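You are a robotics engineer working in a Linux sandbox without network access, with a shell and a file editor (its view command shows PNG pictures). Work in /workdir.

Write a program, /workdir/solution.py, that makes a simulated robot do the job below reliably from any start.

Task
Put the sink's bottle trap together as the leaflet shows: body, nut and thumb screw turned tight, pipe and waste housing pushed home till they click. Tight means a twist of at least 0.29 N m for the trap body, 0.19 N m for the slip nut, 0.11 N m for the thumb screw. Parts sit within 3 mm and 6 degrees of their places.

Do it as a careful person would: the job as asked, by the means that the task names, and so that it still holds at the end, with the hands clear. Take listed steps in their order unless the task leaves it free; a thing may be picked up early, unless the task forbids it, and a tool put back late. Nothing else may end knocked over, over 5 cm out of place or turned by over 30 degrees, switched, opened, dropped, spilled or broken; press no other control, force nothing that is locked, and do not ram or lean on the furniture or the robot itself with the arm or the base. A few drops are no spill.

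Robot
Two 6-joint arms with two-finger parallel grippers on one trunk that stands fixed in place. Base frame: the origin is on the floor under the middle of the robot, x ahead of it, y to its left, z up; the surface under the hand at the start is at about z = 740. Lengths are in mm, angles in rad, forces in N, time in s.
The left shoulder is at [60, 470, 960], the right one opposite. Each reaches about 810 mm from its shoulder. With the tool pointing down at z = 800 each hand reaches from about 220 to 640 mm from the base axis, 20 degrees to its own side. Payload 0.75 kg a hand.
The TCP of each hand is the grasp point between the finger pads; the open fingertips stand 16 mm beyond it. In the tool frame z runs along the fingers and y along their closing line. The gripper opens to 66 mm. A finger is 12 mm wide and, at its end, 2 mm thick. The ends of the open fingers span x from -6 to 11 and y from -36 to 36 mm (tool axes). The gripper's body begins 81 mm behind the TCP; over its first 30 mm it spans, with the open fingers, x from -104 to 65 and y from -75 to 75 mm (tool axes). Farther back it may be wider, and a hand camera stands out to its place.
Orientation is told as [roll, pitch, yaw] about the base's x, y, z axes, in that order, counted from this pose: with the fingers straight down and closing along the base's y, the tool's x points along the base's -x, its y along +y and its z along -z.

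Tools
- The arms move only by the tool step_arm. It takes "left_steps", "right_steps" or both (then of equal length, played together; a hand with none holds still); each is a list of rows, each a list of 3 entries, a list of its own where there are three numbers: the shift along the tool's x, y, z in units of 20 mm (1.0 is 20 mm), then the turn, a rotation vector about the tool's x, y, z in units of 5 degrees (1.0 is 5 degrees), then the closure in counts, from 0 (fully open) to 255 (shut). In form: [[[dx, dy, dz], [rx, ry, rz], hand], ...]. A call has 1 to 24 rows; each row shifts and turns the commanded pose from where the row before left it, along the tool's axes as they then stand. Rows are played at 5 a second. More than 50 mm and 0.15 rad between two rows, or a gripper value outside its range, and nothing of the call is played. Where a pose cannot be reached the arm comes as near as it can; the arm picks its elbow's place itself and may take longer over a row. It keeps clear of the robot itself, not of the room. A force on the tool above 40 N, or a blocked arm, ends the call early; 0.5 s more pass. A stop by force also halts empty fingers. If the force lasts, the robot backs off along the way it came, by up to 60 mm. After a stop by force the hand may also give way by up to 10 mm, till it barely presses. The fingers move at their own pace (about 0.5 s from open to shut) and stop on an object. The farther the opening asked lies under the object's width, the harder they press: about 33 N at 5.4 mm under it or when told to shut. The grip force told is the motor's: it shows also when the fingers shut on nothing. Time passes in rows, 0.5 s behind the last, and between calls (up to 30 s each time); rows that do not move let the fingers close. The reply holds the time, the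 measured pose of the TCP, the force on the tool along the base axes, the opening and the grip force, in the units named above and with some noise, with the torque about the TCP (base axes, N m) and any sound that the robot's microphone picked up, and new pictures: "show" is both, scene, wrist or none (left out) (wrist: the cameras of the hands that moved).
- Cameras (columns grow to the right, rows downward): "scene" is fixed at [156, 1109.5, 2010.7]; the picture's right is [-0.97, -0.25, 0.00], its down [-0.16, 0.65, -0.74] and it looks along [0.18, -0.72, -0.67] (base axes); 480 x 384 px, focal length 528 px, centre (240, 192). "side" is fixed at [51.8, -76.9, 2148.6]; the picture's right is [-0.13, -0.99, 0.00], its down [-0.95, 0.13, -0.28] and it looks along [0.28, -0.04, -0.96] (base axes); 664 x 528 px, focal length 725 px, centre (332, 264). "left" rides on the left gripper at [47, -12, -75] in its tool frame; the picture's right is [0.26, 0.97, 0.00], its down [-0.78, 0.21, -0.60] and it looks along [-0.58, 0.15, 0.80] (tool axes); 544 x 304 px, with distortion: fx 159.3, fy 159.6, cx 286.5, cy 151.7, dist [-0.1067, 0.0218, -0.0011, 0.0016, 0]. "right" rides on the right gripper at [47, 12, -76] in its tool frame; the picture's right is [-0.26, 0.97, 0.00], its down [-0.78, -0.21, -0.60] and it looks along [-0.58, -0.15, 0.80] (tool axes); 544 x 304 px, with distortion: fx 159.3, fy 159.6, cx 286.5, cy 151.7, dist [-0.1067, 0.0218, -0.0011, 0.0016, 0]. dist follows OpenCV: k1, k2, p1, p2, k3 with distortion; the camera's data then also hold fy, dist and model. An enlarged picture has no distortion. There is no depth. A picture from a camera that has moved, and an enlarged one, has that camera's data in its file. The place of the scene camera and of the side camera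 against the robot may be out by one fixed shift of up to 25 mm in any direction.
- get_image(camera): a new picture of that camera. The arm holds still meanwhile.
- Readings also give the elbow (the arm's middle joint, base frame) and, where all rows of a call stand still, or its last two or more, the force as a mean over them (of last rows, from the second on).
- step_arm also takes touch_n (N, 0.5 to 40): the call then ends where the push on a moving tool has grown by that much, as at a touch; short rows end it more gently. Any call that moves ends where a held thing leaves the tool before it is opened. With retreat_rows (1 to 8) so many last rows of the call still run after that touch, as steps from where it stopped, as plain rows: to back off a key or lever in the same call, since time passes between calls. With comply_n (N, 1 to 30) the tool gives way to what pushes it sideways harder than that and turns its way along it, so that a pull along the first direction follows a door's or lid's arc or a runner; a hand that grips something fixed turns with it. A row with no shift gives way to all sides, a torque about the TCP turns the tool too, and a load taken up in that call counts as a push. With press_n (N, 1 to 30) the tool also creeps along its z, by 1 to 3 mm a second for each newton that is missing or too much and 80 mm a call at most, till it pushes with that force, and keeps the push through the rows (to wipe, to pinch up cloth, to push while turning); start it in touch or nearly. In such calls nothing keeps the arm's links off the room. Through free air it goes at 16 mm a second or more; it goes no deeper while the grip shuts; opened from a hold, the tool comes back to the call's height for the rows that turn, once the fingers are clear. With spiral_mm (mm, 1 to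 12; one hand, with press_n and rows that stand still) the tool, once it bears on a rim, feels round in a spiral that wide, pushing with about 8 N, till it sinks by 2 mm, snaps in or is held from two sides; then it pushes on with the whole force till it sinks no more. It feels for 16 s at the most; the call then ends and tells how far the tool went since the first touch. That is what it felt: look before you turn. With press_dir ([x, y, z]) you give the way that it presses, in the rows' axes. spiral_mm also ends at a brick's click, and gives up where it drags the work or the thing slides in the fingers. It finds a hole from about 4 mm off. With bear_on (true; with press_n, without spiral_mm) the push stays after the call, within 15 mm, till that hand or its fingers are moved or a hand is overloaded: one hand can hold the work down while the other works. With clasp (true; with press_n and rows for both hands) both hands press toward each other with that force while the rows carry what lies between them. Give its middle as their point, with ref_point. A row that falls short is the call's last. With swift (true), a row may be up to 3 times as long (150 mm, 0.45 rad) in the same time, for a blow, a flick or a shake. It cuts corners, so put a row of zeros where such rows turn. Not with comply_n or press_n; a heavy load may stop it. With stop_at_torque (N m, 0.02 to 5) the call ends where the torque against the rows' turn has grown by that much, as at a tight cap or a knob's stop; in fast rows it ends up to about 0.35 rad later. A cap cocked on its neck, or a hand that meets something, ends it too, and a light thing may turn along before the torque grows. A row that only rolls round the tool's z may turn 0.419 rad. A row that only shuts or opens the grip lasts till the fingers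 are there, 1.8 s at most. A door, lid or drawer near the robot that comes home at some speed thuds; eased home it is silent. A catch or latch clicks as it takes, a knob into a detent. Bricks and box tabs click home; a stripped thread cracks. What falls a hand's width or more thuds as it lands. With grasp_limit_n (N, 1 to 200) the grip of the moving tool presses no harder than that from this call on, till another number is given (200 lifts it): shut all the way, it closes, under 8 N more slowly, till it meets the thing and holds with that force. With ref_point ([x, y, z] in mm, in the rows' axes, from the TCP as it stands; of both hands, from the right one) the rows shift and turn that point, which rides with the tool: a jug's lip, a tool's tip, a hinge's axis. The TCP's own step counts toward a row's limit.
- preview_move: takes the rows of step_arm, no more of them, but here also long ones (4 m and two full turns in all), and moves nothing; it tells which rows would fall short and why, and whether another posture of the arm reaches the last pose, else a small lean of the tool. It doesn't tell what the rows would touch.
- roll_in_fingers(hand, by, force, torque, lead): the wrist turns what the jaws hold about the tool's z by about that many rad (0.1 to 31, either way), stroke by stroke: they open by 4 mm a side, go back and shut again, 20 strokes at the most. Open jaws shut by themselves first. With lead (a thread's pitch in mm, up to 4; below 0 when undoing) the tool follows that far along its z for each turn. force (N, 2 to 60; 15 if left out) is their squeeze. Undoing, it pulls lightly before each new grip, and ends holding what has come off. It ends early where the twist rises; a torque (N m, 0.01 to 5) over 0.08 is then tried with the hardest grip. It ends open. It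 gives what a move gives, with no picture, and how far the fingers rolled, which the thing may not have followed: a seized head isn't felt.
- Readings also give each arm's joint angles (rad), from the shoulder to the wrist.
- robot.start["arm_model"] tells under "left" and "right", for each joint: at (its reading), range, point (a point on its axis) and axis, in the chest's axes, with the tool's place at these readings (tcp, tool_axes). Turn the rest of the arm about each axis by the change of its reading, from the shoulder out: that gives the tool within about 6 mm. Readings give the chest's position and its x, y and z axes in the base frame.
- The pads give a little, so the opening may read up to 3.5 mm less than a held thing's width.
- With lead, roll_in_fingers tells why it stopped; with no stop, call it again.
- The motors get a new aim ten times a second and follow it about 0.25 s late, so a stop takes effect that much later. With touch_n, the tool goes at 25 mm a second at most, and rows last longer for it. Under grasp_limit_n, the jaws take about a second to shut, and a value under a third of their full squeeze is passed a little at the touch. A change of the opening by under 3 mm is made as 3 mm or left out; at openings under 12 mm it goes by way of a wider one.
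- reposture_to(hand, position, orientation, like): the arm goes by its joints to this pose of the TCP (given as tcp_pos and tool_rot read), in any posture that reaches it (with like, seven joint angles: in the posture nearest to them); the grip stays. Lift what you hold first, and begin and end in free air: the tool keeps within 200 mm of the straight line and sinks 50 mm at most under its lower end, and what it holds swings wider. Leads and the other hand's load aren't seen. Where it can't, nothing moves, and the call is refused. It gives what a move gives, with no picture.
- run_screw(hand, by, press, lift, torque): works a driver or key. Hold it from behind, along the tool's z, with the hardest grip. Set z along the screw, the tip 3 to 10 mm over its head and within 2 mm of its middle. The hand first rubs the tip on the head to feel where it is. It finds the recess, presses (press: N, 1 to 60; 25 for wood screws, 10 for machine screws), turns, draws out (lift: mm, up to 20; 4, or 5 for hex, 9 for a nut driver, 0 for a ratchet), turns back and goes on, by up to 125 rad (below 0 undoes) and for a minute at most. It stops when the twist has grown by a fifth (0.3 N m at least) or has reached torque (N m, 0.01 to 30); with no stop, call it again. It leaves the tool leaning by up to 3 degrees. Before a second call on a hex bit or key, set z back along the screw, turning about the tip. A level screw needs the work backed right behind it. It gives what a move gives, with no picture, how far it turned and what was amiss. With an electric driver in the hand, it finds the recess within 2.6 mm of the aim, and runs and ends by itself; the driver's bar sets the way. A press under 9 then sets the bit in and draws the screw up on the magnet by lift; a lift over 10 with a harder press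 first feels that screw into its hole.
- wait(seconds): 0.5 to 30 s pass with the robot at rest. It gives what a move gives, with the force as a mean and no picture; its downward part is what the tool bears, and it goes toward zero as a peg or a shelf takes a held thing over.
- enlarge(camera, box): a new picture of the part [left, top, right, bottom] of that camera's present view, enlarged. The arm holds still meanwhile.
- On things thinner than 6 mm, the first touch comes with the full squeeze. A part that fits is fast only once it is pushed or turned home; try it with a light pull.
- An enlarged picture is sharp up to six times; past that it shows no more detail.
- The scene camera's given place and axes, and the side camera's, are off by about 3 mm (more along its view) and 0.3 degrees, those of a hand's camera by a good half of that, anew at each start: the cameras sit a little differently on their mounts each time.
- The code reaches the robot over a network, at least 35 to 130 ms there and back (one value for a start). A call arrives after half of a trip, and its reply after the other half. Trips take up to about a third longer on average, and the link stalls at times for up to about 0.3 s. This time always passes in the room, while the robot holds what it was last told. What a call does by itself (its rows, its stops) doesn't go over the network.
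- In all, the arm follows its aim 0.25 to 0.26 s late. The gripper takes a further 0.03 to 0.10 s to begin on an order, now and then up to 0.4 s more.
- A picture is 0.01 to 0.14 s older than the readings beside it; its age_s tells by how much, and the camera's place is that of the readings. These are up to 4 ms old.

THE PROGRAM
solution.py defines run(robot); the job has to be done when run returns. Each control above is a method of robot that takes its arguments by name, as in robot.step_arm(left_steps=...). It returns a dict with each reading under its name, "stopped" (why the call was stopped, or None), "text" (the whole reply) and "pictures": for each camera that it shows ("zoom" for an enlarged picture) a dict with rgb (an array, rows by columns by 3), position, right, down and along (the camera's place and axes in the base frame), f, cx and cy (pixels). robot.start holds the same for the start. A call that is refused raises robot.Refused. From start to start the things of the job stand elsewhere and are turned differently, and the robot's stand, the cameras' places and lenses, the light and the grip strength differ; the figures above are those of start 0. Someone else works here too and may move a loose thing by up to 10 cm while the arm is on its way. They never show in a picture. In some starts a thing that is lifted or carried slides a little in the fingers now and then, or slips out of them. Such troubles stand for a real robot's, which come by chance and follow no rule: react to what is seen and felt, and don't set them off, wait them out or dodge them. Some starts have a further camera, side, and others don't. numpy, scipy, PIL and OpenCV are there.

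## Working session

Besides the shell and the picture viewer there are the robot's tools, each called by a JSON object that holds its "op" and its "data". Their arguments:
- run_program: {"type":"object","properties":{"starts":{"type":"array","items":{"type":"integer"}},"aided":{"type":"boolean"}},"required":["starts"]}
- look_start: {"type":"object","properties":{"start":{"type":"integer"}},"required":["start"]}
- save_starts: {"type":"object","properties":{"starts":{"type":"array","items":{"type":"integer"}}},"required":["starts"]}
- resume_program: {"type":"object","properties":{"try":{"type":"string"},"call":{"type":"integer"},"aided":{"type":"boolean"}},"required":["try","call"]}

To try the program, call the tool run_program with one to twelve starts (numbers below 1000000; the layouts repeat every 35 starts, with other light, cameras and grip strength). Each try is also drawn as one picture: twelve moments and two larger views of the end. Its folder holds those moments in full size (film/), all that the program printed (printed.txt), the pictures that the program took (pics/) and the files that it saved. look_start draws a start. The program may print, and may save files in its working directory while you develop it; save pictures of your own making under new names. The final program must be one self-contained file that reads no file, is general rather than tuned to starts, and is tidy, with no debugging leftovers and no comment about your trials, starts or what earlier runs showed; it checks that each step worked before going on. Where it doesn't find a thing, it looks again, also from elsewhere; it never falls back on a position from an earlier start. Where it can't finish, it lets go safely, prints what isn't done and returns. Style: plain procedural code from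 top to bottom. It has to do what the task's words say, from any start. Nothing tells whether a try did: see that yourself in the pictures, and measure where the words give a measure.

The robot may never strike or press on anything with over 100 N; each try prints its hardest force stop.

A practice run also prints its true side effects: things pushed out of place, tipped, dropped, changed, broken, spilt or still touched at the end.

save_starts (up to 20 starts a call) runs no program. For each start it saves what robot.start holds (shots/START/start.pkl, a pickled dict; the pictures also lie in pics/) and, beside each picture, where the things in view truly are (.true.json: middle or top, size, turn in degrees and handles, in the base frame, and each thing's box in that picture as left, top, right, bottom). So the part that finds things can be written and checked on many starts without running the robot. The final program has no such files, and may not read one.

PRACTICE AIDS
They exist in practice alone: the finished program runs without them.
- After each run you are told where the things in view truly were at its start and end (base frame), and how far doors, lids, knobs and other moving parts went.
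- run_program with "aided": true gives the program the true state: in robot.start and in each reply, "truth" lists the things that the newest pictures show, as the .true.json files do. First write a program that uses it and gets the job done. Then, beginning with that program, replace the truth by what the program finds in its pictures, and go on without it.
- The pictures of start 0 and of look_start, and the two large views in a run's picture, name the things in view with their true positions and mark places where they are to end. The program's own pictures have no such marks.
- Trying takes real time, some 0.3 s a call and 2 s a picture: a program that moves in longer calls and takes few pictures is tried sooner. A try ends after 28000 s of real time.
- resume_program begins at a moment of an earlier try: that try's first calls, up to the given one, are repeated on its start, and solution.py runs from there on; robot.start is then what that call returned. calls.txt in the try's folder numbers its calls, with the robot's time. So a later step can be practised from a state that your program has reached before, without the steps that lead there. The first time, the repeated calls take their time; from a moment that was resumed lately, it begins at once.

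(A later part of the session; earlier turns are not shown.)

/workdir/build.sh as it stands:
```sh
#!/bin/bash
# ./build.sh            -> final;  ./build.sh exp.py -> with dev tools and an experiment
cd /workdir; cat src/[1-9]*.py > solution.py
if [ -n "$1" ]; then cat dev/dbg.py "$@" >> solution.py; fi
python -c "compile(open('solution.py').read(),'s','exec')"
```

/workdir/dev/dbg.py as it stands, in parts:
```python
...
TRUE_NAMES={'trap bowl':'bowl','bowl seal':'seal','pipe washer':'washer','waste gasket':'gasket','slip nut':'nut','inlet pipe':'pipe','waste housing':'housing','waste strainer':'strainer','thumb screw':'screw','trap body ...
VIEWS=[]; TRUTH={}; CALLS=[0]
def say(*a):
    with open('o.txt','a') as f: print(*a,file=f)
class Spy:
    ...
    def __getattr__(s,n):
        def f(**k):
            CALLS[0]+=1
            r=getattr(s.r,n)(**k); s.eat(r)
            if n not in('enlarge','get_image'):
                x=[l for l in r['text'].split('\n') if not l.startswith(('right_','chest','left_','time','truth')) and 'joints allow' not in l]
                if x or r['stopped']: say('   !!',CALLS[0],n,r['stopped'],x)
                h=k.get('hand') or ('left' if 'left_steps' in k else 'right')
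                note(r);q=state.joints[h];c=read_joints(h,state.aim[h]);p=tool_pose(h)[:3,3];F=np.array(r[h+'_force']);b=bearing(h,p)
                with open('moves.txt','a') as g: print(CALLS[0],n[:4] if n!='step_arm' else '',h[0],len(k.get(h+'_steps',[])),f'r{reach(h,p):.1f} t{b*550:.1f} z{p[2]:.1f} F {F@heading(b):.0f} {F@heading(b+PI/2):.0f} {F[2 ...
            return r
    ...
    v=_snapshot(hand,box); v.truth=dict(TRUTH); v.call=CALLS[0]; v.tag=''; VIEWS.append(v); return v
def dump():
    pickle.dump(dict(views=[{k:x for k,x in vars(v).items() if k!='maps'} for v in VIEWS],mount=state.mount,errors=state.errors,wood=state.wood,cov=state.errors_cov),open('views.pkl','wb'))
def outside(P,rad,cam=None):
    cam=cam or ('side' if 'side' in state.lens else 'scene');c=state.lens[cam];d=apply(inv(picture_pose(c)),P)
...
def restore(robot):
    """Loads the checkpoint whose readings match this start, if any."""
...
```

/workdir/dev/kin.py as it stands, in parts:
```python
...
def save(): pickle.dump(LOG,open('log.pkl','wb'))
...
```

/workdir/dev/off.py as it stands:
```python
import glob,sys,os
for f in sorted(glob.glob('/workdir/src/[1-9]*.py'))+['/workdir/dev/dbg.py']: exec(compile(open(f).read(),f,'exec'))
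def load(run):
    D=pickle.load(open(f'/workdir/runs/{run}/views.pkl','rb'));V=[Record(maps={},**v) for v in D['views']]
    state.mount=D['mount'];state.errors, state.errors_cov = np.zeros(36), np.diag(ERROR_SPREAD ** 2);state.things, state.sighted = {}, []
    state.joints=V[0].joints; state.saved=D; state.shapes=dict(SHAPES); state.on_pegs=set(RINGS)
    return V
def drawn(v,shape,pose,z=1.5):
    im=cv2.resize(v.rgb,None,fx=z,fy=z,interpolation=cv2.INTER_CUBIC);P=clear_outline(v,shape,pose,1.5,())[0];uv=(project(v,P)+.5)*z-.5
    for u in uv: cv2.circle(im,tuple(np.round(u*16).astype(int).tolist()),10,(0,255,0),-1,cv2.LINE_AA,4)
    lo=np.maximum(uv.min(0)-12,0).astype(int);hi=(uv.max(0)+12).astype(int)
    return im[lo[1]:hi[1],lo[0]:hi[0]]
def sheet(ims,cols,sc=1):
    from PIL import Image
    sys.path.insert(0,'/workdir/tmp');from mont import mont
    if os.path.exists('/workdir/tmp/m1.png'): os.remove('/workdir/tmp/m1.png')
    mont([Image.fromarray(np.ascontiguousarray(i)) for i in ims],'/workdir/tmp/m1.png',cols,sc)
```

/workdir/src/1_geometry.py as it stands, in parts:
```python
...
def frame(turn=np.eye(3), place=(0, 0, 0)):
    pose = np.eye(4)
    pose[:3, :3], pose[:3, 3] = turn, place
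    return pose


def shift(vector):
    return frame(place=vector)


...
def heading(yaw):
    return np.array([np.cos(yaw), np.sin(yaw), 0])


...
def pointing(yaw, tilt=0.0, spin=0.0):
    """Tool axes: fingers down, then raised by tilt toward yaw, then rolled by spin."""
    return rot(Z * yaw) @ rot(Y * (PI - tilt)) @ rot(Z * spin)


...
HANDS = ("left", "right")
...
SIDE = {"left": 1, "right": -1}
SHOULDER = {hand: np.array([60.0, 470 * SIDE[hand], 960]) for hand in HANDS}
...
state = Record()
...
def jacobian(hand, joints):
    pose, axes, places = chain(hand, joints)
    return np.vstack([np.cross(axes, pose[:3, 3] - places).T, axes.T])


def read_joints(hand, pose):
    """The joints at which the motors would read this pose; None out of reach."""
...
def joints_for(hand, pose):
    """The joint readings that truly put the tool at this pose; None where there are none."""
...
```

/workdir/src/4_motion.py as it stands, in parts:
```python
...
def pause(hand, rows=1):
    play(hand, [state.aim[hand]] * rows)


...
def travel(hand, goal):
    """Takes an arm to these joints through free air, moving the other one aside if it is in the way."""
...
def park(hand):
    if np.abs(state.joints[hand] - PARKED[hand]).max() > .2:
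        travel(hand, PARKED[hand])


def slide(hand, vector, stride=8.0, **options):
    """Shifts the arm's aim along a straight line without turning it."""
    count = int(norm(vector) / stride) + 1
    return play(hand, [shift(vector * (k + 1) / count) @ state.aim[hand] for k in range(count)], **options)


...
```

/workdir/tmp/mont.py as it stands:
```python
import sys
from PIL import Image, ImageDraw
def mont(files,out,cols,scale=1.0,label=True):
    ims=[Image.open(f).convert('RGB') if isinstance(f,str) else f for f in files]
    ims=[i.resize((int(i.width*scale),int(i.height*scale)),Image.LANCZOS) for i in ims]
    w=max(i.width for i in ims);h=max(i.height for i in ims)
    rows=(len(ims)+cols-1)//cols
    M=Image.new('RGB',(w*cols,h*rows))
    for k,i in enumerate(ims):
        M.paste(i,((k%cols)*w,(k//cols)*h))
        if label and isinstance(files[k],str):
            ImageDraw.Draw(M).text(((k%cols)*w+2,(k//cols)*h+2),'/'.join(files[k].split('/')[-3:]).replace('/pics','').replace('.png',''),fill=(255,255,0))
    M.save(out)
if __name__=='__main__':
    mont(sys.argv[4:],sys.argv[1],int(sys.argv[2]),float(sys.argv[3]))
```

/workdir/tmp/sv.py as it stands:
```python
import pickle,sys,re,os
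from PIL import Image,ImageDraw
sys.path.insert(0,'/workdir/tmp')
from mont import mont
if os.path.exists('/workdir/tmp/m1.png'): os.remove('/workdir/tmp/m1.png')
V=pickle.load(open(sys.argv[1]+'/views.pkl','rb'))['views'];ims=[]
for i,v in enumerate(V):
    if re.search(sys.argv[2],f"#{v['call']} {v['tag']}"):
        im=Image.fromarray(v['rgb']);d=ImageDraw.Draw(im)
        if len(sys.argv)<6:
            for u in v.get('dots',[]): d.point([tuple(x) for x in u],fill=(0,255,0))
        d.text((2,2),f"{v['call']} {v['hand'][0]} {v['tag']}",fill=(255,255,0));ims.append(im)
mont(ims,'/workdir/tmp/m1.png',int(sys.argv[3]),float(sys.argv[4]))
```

```bash
cd /workdir && sed -E 's/ s0\.[0-9]+ h[0-9.]+ x[0-9]+ s0/ s0/; s/ at \[[^]]*\] tilt [0-9.]+ in/ in/; s/ F \[.*//' runs/021_start0/o.txt | cut -c1-120
```

```text
restored /workdir/runs/017_start0/cp_bowl.pkl
#141 r sight ok s0.82 h1.00 x0 gasket at [ 393.5 -277.9  762. ] tilt 0.4
#151 r steer 10 steps ok rad -3.1 tan 1.1 z -0.1
   !! 153 step_arm stopped in row 5 (right hand): the held thing left the tool; the commanded pose is now the measured o
BITE gasket 10
#156 r sight ok s0.73 h0.85 x9 gasket in hand [-4.8 -0.8 13.2] axis [-18.3   1.4 -54.3]
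    1.5 55.0 3.4
#159 r sight ok s0.68 h0.85 x0 gasket in hand [-4.9 -0.8 13.3] axis [-18.5   1.5 -54.2]
    4 55.0 3.8
#162 r sight ok s0.67 h0.84 x0 gasket in hand [-4.9 -0.8 13.3] axis [-18.5   1.5 -54.2]
    10 54.5 8.3
#162 r steer 0 steps ok rad 4.6 tan 0.5 z -1.2
#168 r sight FAIL s0.45 h1.00 x8 gasket at [ 393.5 -277.9  762. ] tilt 0.4
#169 r sight FAIL s0.50 h0.96 x6 gasket at [ 393.5 -277.9  762. ] tilt 0.4
the gasket is not where it was
#173 l sight ok s0.85 h1.00 x0 washer at [394.3  72.  762. ] tilt 0.1
#186 l steer 13 steps ok rad 2.4 tan 0.2 z 0.5
BITE washer 10
#191 l sight ok new s0.65 h0.77 x2 washer in hand [1.5 0.5 7.7] axis [ -4.3  -8.7 -56.5]
    1.5 37.0 31.4
#204 l steer 13 steps ok rad -0.4 tan -0.2 z 0.5
#210 l sight ok s0.85 h1.00 x0 washer at [394.7  72.  762.1] tilt 0.3
#221 l steer 11 steps ok rad -2.4 tan 0.7 z -1.5
BITE washer 7
#226 l sight ok s0.82 h0.84 x0 washer in hand [-0.6 -0.6  8.8] axis [  0.6  -0.3 -57.3]
    1.5 39.8 3.5
#229 l sight ok s0.82 h0.84 x0 washer in hand [-0.6 -0.6  8.7] axis [  0.6  -0.3 -57.3]
    4 39.8 3.5
#232 l sight ok s0.82 h0.83 x0 washer in hand [-0.6 -0.6  8.7] axis [  0.6  -0.3 -57.3]
    10 39.2 8.4
#245 l steer 13 steps ok rad -0.3 tan 0.7 z -0.1
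#251 l sight ok s0.85 h1.00 x0 washer at [395.6  71.9 762.2] tilt 0.5
#264 l steer 13 steps ok rad 1.3 tan -0.2 z 0.4
BITE washer 4.5
#269 l sight ok s0.82 h0.84 x3 washer in hand [ 0.3 -0.3 11.3] axis [ -1.1  -0.1 -57.3]
    1.5 40.0 3.7
#272 l sight ok s0.82 h0.84 x0 washer in hand [ 0.4 -0.4 11.1] axis [ -1.1  -0.  -57.3]
    4 40.0 3.2
#275 l sight ok s0.82 h0.84 x0 washer in hand [ 0.4 -0.4 11.1] axis [ -1.1   0.  -57.3]
    10 39.5 9.0
#286 l steer 11 steps ok rad -2.1 tan 0.1 z -1.0
#292 l sight ok s0.85 h1.00 x0 washer at [394.7  73.1 762.1] tilt 0.5
#304 l steer 12 steps ok rad 0.2 tan -0.3 z 0.4
BITE washer 3
#309 l sight ok s0.81 h0.84 x1 washer in hand [-1.5 -0.4 13.7] axis [ -3.1  -0.2 -57.2]
    1.5 39.5 3.4
#312 l sight ok s0.81 h0.84 x0 washer in hand [-1.5 -0.4 13.7] axis [ -3.1  -0.2 -57.2]
    4 39.5 3.5
#315 l sight ok s0.80 h0.83 x0 washer in hand [-1.6 -0.4 13.7] axis [ -3.1  -0.2 -57.2]
    10 39.2 9.1
#329 l steer 14 steps ok rad -0.1 tan 0.4 z 0.6
#336 l sight ok s0.82 h1.00 x0 seal at [394.6 -18.  761.7] tilt 0.1
#347 l steer 11 steps ok rad 0.2 tan -0.4 z 0.4
   !! 349 step_arm stopped in row 4 (left hand): the held thing left the tool; the commanded pose is now the measured on
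BITE seal 10
#352 l sight ok s0.80 h0.88 x3 seal in hand [-0.1 -0.3 12.6] axis [ -1.4  -0.  -57.3]
    1.5 55.8 3.2
#355 l sight ok s0.79 h0.88 x0 seal in hand [-0.1 -0.3 12.7] axis [ -1.3   0.  -57.3]
    4 55.8 3.9
#358 l sight ok s0.79 h0.88 x0 seal in hand [-0.1 -0.2 12.8] axis [ -1.2   0.  -57.3]
    10 55.5 8.7
#358 l steer 0 steps ok rad 1.3 tan -0.4 z -0.1
#364 l sight ok s0.80 h1.00 x0 seal at [395.1 -19.5 762. ] tilt 0.6
#374 l steer 10 steps ok rad -1.6 tan 0.5 z -0.3
   !! 376 step_arm stopped in row 6 (left hand): the held thing left the tool; the commanded pose is now the measured on
BITE seal 7
#379 l sight FAIL s0.64 h0.86 x35 seal in hand [ 0.3 -0.9 10. ] axis [ -0.   -0.3 -57.3]
    1.5 52.0 0.0
#382 l sight FAIL s0.57 h0.88 x32 seal in hand [ 0.3 -0.9 10. ] axis [ -0.   -0.3 -57.3]
    4 52.0 0.0
#385 l sight FAIL s0.58 h0.87 x31 seal in hand [ 0.3 -0.9 10. ] axis [ -0.   -0.3 -57.3]
    10 52.0 0.0
#392 l steer 7 steps HIT rad 1.1 tan 0.7 z 9.7
Traceback (most recent call last):
  File "solution.py", line 1475, in run
    grip=usable_grips(hand,name,[0])[0];state.grip=grip;state.opening[hand]=grip.opening
         ~~~~~~~~~~~~~~~~~~~~~~~~~~~^^^
IndexError: list index out of range
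```

```bash
cd /workdir && awk '($1>=139&&$1<=154)||($1>=170&&$1<=193)||($1>=347&&$1<=350)||($1>=374&&$1<=377)' runs/021_start0/moves.txt | sed -E 's/Mz [-0-9.]+ //; s/q6 [-0-9.]+ //' | cut -c1-110; python tmp/sv.py runs/021_start0 '#(156|168|191|309|352|379) ' 3 0.85 raw
```

```text
139  r 3 r389.4 t284.9 z816.3 F 2 0 3.1 w 66.0 0.0 lag -2 -5 -5 -5 -4 2 
140  r 3 r386.9 t284.7 z813.2 F 1 -1 2.2 w 66.0 0.0 lag -5 -4 -7 -11 -6 9 
142  r 1 r386.1 t286.0 z805.7 F 1 -1 3.0 w 66.0 0.1 lag -4 -4 -8 -11 -2 9 
143  r 1 r385.3 t286.0 z797.0 F 2 -0 3.2 w 66.0 0.0 lag -6 -4 -5 -11 -6 8 
144  r 1 r385.9 t286.7 z790.6 F 2 -2 2.9 w 66.0 0.1 lag -6 -5 -5 -11 -5 9 
145  r 1 r386.0 t287.5 z785.5 F 2 -0 3.5 w 66.0 0.0 lag -5 -4 -7 -11 -3 10 
146  r 1 r386.4 t287.9 z782.5 F 2 -1 3.4 w 66.0 0.0 lag -5 -6 -8 -11 -2 9 
147  r 1 r385.4 t287.6 z779.5 F 2 -1 2.3 w 66.0 0.0 lag -4 -8 -4 -12 -5 11 
148  r 1 r385.1 t287.9 z777.2 F 2 -0 2.5 w 66.0 0.1 lag -4 -10 -1 -12 -6 11 
149  r 1 r383.9 t287.7 z773.6 F -0 -0 2.7 w 66.0 0.1 lag -4 -6 0 -12 -4 11 
150  r 1 r383.8 t288.8 z771.7 F -2 0 2.7 w 66.0 0.1 lag -4 -6 2 -7 -6 2 
151  r 1 r382.8 t289.0 z769.9 F -5 1 2.6 w 66.0 0.1 lag -3 -6 3 -5 -2 1 
152  r 3 r383.2 t288.9 z769.6 F -2 -1 4.2 w 56.0 3.6 lag -3 -5 3 -7 -5 8 grasp_limit_n=1.5 
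153  r 6 r384.0 t288.2 z774.9 F -1 0 0.3 w 53.2 0.5 lag -1 46 6 -2 -32 0 ['stopped in row 5 (right hand): the 
154  r 3 r384.5 t287.7 z774.7 F -0 1 -0.8 w 55.0 4.0 lag 1 0 0 -4 -3 4 grasp_limit_n=1.5 
170  l 21 r518.1 t-479.8 z839.4 F -10 0 1.1 w 59.0 0.2 lag 2 -12 11 -1 3 1 
171  l 3 r523.0 t-480.1 z821.7 F -1 0 2.6 w 59.0 0.1 lag 2 -10 -9 -4 8 6 
172  l 3 r520.5 t-479.9 z818.2 F 2 1 2.4 w 59.0 0.1 lag 3 -13 -1 -5 -2 8 
174  l 1 r520.2 t-480.8 z811.9 F 2 -0 2.5 w 59.0 0.1 lag 2 -17 0 -3 -1 6 
175  l 1 r519.6 t-481.5 z804.5 F 2 1 2.6 w 59.0 0.1 lag 0 -20 4 -4 -1 4 
176  l 1 r519.1 t-481.6 z794.3 F -3 0 2.0 w 59.0 0.0 lag -1 -17 5 -4 -1 4 
177  l 1 r518.7 t-481.7 z786.7 F -6 1 1.9 w 59.0 0.1 lag -2 -16 10 -4 -3 3 
178  l 1 r519.0 t-481.5 z781.4 F -11 0 2.0 w 59.0 0.0 lag -3 -12 9 -3 1 3 
179  l 1 r519.6 t-481.7 z778.7 F -10 0 2.7 w 59.0 0.0 lag -4 -11 7 -3 4 1 
180  l 1 r519.8 t-481.5 z776.6 F -11 0 1.8 w 59.0 0.0 lag -5 -10 6 -3 7 0 
181  l 1 r520.6 t-481.4 z776.1 F -9 -0 2.0 w 59.0 0.0 lag -6 -13 8 -3 4 1 
182  l 1 r521.3 t-481.5 z775.5 F -6 -0 2.3 w 59.0 0.0 lag -7 -14 6 -3 4 0 
183  l 1 r521.9 t-480.9 z774.3 F -5 -0 1.7 w 59.0 0.1 lag -6 -13 3 -4 3 -1 
184  l 1 r521.7 t-480.9 z773.1 F -5 -1 3.0 w 59.0 0.0 lag -7 -13 1 -4 5 -1 
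185  l 1 r522.6 t-480.9 z773.1 F 1 -0 1.8 w 59.0 0.0 lag -7 -14 -2 -5 5 -1 
186  l 1 r522.8 t-480.4 z771.5 F -1 0 2.0 w 59.0 0.0 lag -6 -12 -5 -4 6 -1 
187  l 3 r520.5 t-480.7 z768.9 F -5 -0 2.3 w 37.0 6.6 lag -7 -10 -1 -5 7 4 grasp_limit_n=1.5 
188  l 6 r520.1 t-480.9 z785.1 F 1 0 -4.5 w 37.0 31.7 lag 1 22 2 -3 6 1 
189  l 3 r520.8 t-481.3 z786.7 F 7 0 -4.1 w 37.0 31.7 lag 0 19 2 -3 6 0 grasp_limit_n=1.5 
190  l 10 r521.1 t-481.6 z787.5 F 4 1 -5.4 w 37.0 31.4 lag 0 17 1 -3 6 1 
192  l 1 r522.8 t-481.3 z787.6 F 6 1 -2.2 w 37.0 31.6 lag 0 14 -8 -3 11 2 
193  l 1 r523.7 t-481.5 z786.3 F 9 -0 -1.4 w 37.0 31.9 lag 0 10 -12 -3 10 2 
347  l 1 r592.8 t-533.4 z769.5 F -1 0 1.9 w 66.0 0.1 lag -3 0 -23 -2 16 2 
348  l 3 r592.2 t-533.5 z768.7 F -2 0 4.3 w 55.0 3.6 lag -3 1 -23 -3 17 2 grasp_limit_n=1.5 
349  l 6 r591.3 t-533.7 z776.0 F -13 -0 0.5 w 54.2 3.3 lag 0 44 -11 -1 5 -1 ['stopped in row 4 (left hand): th
350  l 3 r591.9 t-533.8 z775.9 F -11 0 0.6 w 55.8 3.2 lag 0 0 0 0 -3 1 grasp_limit_n=1.5 
374  l 1 r592.6 t-532.9 z772.1 F -18 -0 2.9 w 66.0 0.0 lag -2 -12 10 2 -8 2 
375  l 3 r593.1 t-532.9 z771.9 F 6 -1 3.0 w 56.0 4.0 lag -2 -10 7 1 -9 2 grasp_limit_n=1.5 
376  l 6 r594.0 t-532.9 z790.3 F -15 0 1.0 w 52.0 0.0 lag 0 17 6 0 -1 -1 ['stopped in row 6 (left hand): the h
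377  l 3 r594.1 t-532.9 z790.5 F -14 -0 1.0 w 52.0 0.1 lag 0 0 0 0 0 0 grasp_limit_n=1.5 
```

View /workdir/tmp/m1.png

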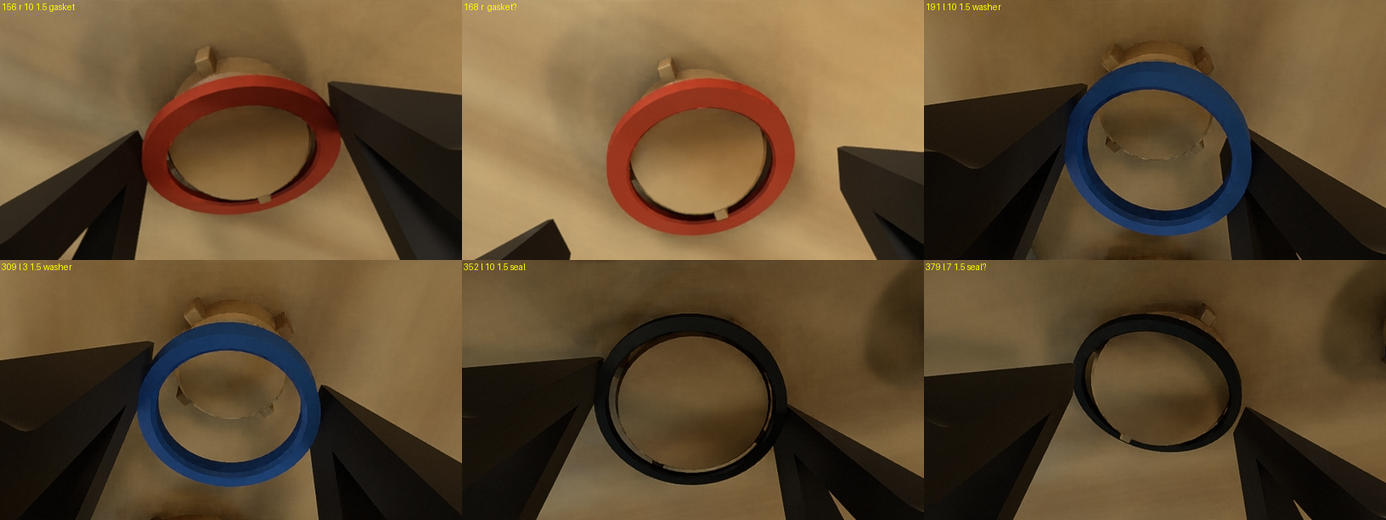

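```bash
cd /workdir
python - <<'E'
s=open('dev/dbg.py').read()
s=s.replace("                with open('moves.txt'","                LOG.append(dict(call=CALLS[0],hand=h,q=q,aim=state.aim[h],F=F,M=r[h+'_moment'],n=len(k.get(h+'_steps',[])),rows=k.get(h+'_steps'),stopped=r['stopped'],t=r['time']))\n                with open('moves.txt'")
s=s.replace("VIEWS=[];","VIEWS=[]; LOG=[];").replace("def dump():\n","def dump():\n    pickle.dump(LOG,open('log.pkl','wb'))\n")
open('dev/dbg.py','w').write(s)
E
cat > dev/e3.py <<'E'
def run(robot):
    try:
        restore(robot);park('right');park('left')
        state.leaflet_x=900
        for hand in HANDS:
            for r in (400,480,550):
                b=.35*SIDE[hand]
                goal=frame(pointing(b),SHOULDER[hand]*[1,1,0]+r*heading(b)+Z*810)
                travel(hand,joints_for(hand,shift(Z*120)@goal));slide(hand,-Z*30)
                for i in range(50): slide(hand,-Z*1.5)
                for i in range(6): pause(hand)
                for i in range(12): slide(hand,Z*4)
            park(hand)
    except Exception: say(traceback.format_exc());print('EXC')
    finally: dump()
E
./build.sh dev/e3.py
```

```text
(no output)
```

{"op": "run_program", "data": {"starts": [0]}}

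```text
start 0: the program ran to its end; ended at 352 s after 424 calls; force stops 0; side effects: none; picture: runs/022_start0/film.png
truly, at the start (base frame, mm): trap bowl middle [441.0, -137.0, 773.0], turned -108.0 degrees; bowl seal middle [396.0, -16.0, 763.0], turned -90.0 degrees; pipe washer middle [396.0, 74.0, 765.0], turned -90.0 degrees; waste gasket middle [397.0, -276.0, 764.0], turned -90.0 degrees; waste strainer middle [350.0, -445.0, 758.0], turned -138.0 degrees; trap body middle [540.0, -26.0, 777.0], turned 26.0 degrees; slip nut middle [563.0, 165.0, 761.0], turned 123.0 degrees; inlet pipe middle [547.0, -156.0, 770.0], turned 149.0 degrees; waste housing middle [552.0, -381.0, 771.0], turned 104.0 degrees; thumb screw middle [532.0, -473.0, 764.0], turned -20.0 degrees; trap board middle [456.0, -146.0, 754.0], turned -90.0 degrees
truly, at the end (base frame, mm): trap bowl middle [441.0, -137.0, 773.0], turned -108.0 degrees; bowl seal middle [396.0, -16.0, 763.0], turned -90.0 degrees; pipe washer middle [396.0, 74.0, 765.0], turned -90.0 degrees; waste gasket middle [397.0, -276.0, 764.0], turned -90.0 degrees; waste strainer middle [350.0, -445.0, 758.0], turned -138.0 degrees; trap body middle [540.0, -26.0, 777.0], turned 26.0 degrees; slip nut middle [563.0, 165.0, 761.0], turned 123.0 degrees; inlet pipe middle [547.0, -156.0, 770.0], turned 149.0 degrees; waste housing middle [552.0, -381.0, 771.0], turned 104.0 degrees; thumb screw middle [532.0, -473.0, 764.0], turned -20.0 degrees
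```

```bash
cd /workdir && cat runs/022_start0/o.txt; cat > tmp/d1.py <<'E'
exec(open('/workdir/dev/off.py').read())
L=pickle.load(open(f'/workdir/runs/{sys.argv[1]}/log.pkl','rb'))
from PIL import Image,ImageDraw
W=1400;im=Image.new('RGB',(W,900),'white');d=ImageDraw.Draw(im)
lag=np.array([l['q']-read_joints(l['hand'],l['aim']) for l in L])*1e3
tau=np.array([jacobian(l['hand'],l['q']).T@np.r_[l['F']/1e3,l['M']] for l in L])
for k,j in enumerate((0,1,2,4)):
    a,b=np.polyfit(tau[:,j],lag[:,j],1);y0=110+225*k;d.line([(0,y0),(W,y0)],fill='gray');print(j,a,b,tau[:,j].std())
    for g in(-10,10,20): d.line([(0,y0-g*3.5),(W,y0-g*3.5)],fill='#ddd')
    d.line([(i*W/len(L),y0-3.5*x) for i,x in enumerate(lag[:,j])],fill='blue');d.line([(i*W/len(L),y0-3.5*(a*x)) for i,x in enumerate(tau[:,j])],fill='red');d.text((2,y0-100),f'q{j+1} lag blue, tau*{a:.1f} red',fill='black')
im.save('/workdir/tmp/m1.png')
E
python tmp/d1.py 022_start0
```

```text
0 0.8795519834840908 1.7600472772826272 0.23853137487570772
1 6.536565265884387 11.26460401939554 1.2521515761480664
2 5.314315080251157 1.1940039869057084 0.9807876093022717
4 -0.0669084789209041 2.425830881863971 0.4025777845585659cat: runs/022_start0/o.txt: No such file or directory
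```

View /workdir/tmp/m1.png

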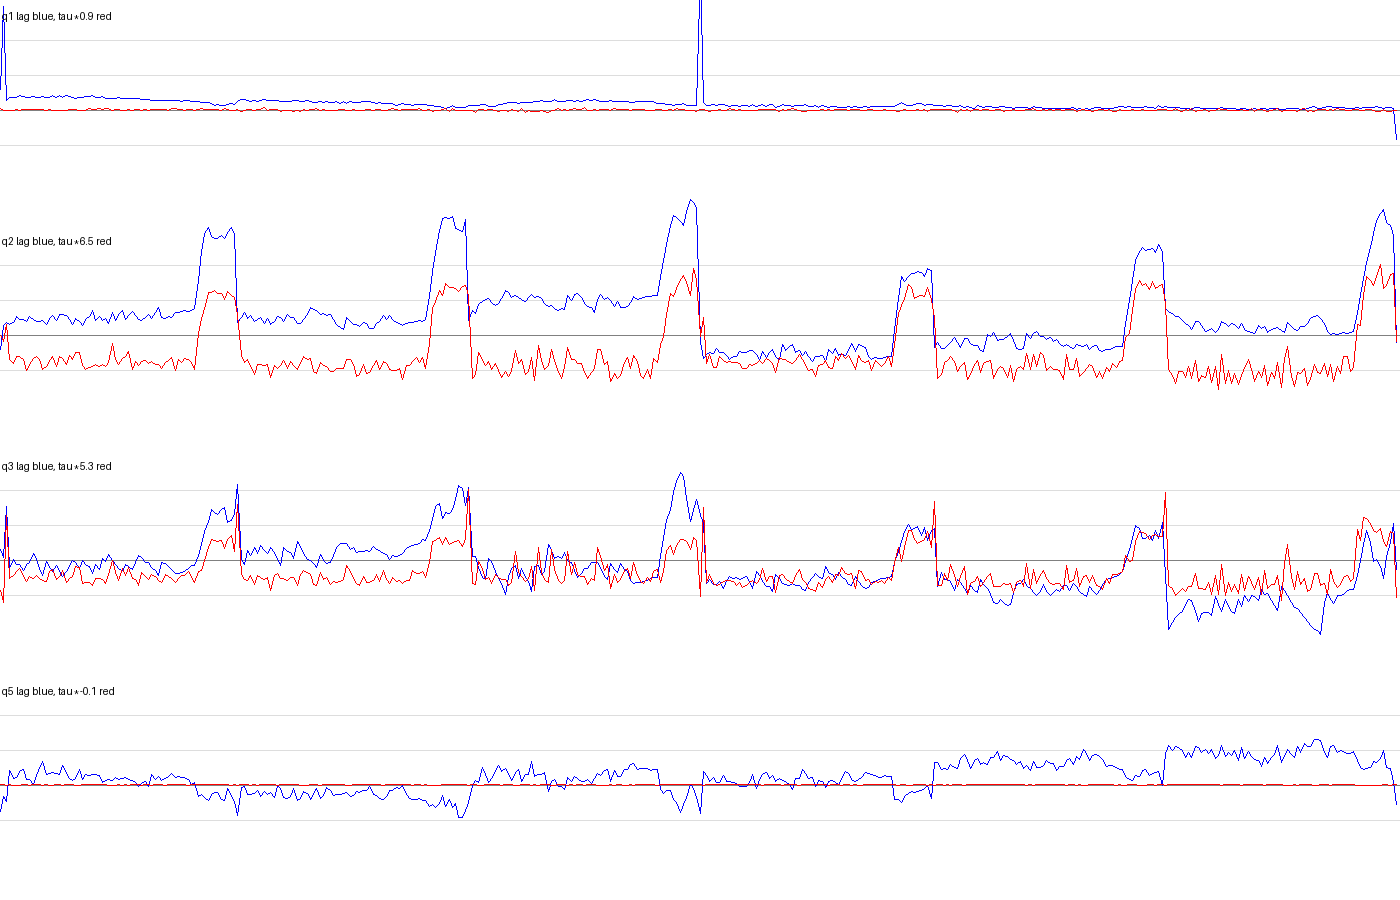

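```bash
cd /workdir; wc -l src/*.py dev/*.py; cat build.sh
```

```text
  179 src/1_geometry.py
  225 src/2_parts.py
  198 src/3a_vision.py
  140 src/3b_finding.py
  171 src/4_motion.py
  204 src/5_looking.py
  206 src/6_handling.py
   59 src/7_steps.py
   42 dev/base0.py
   87 dev/dbg.py
   30 dev/e1.py
   15 dev/e2.py
   15 dev/e3.py
  102 dev/kin.py
   17 dev/off.py
  116 dev/vis.py
 1806 total
#!/bin/bash
# ./build.sh            -> final;  ./build.sh exp.py -> with dev tools and an experiment
cd /workdir; cat src/[1-9]*.py > solution.py
if [ -n "$1" ]; then cat dev/dbg.py "$@" >> solution.py; fi
python -c "compile(open('solution.py').read(),'s','exec')"
```

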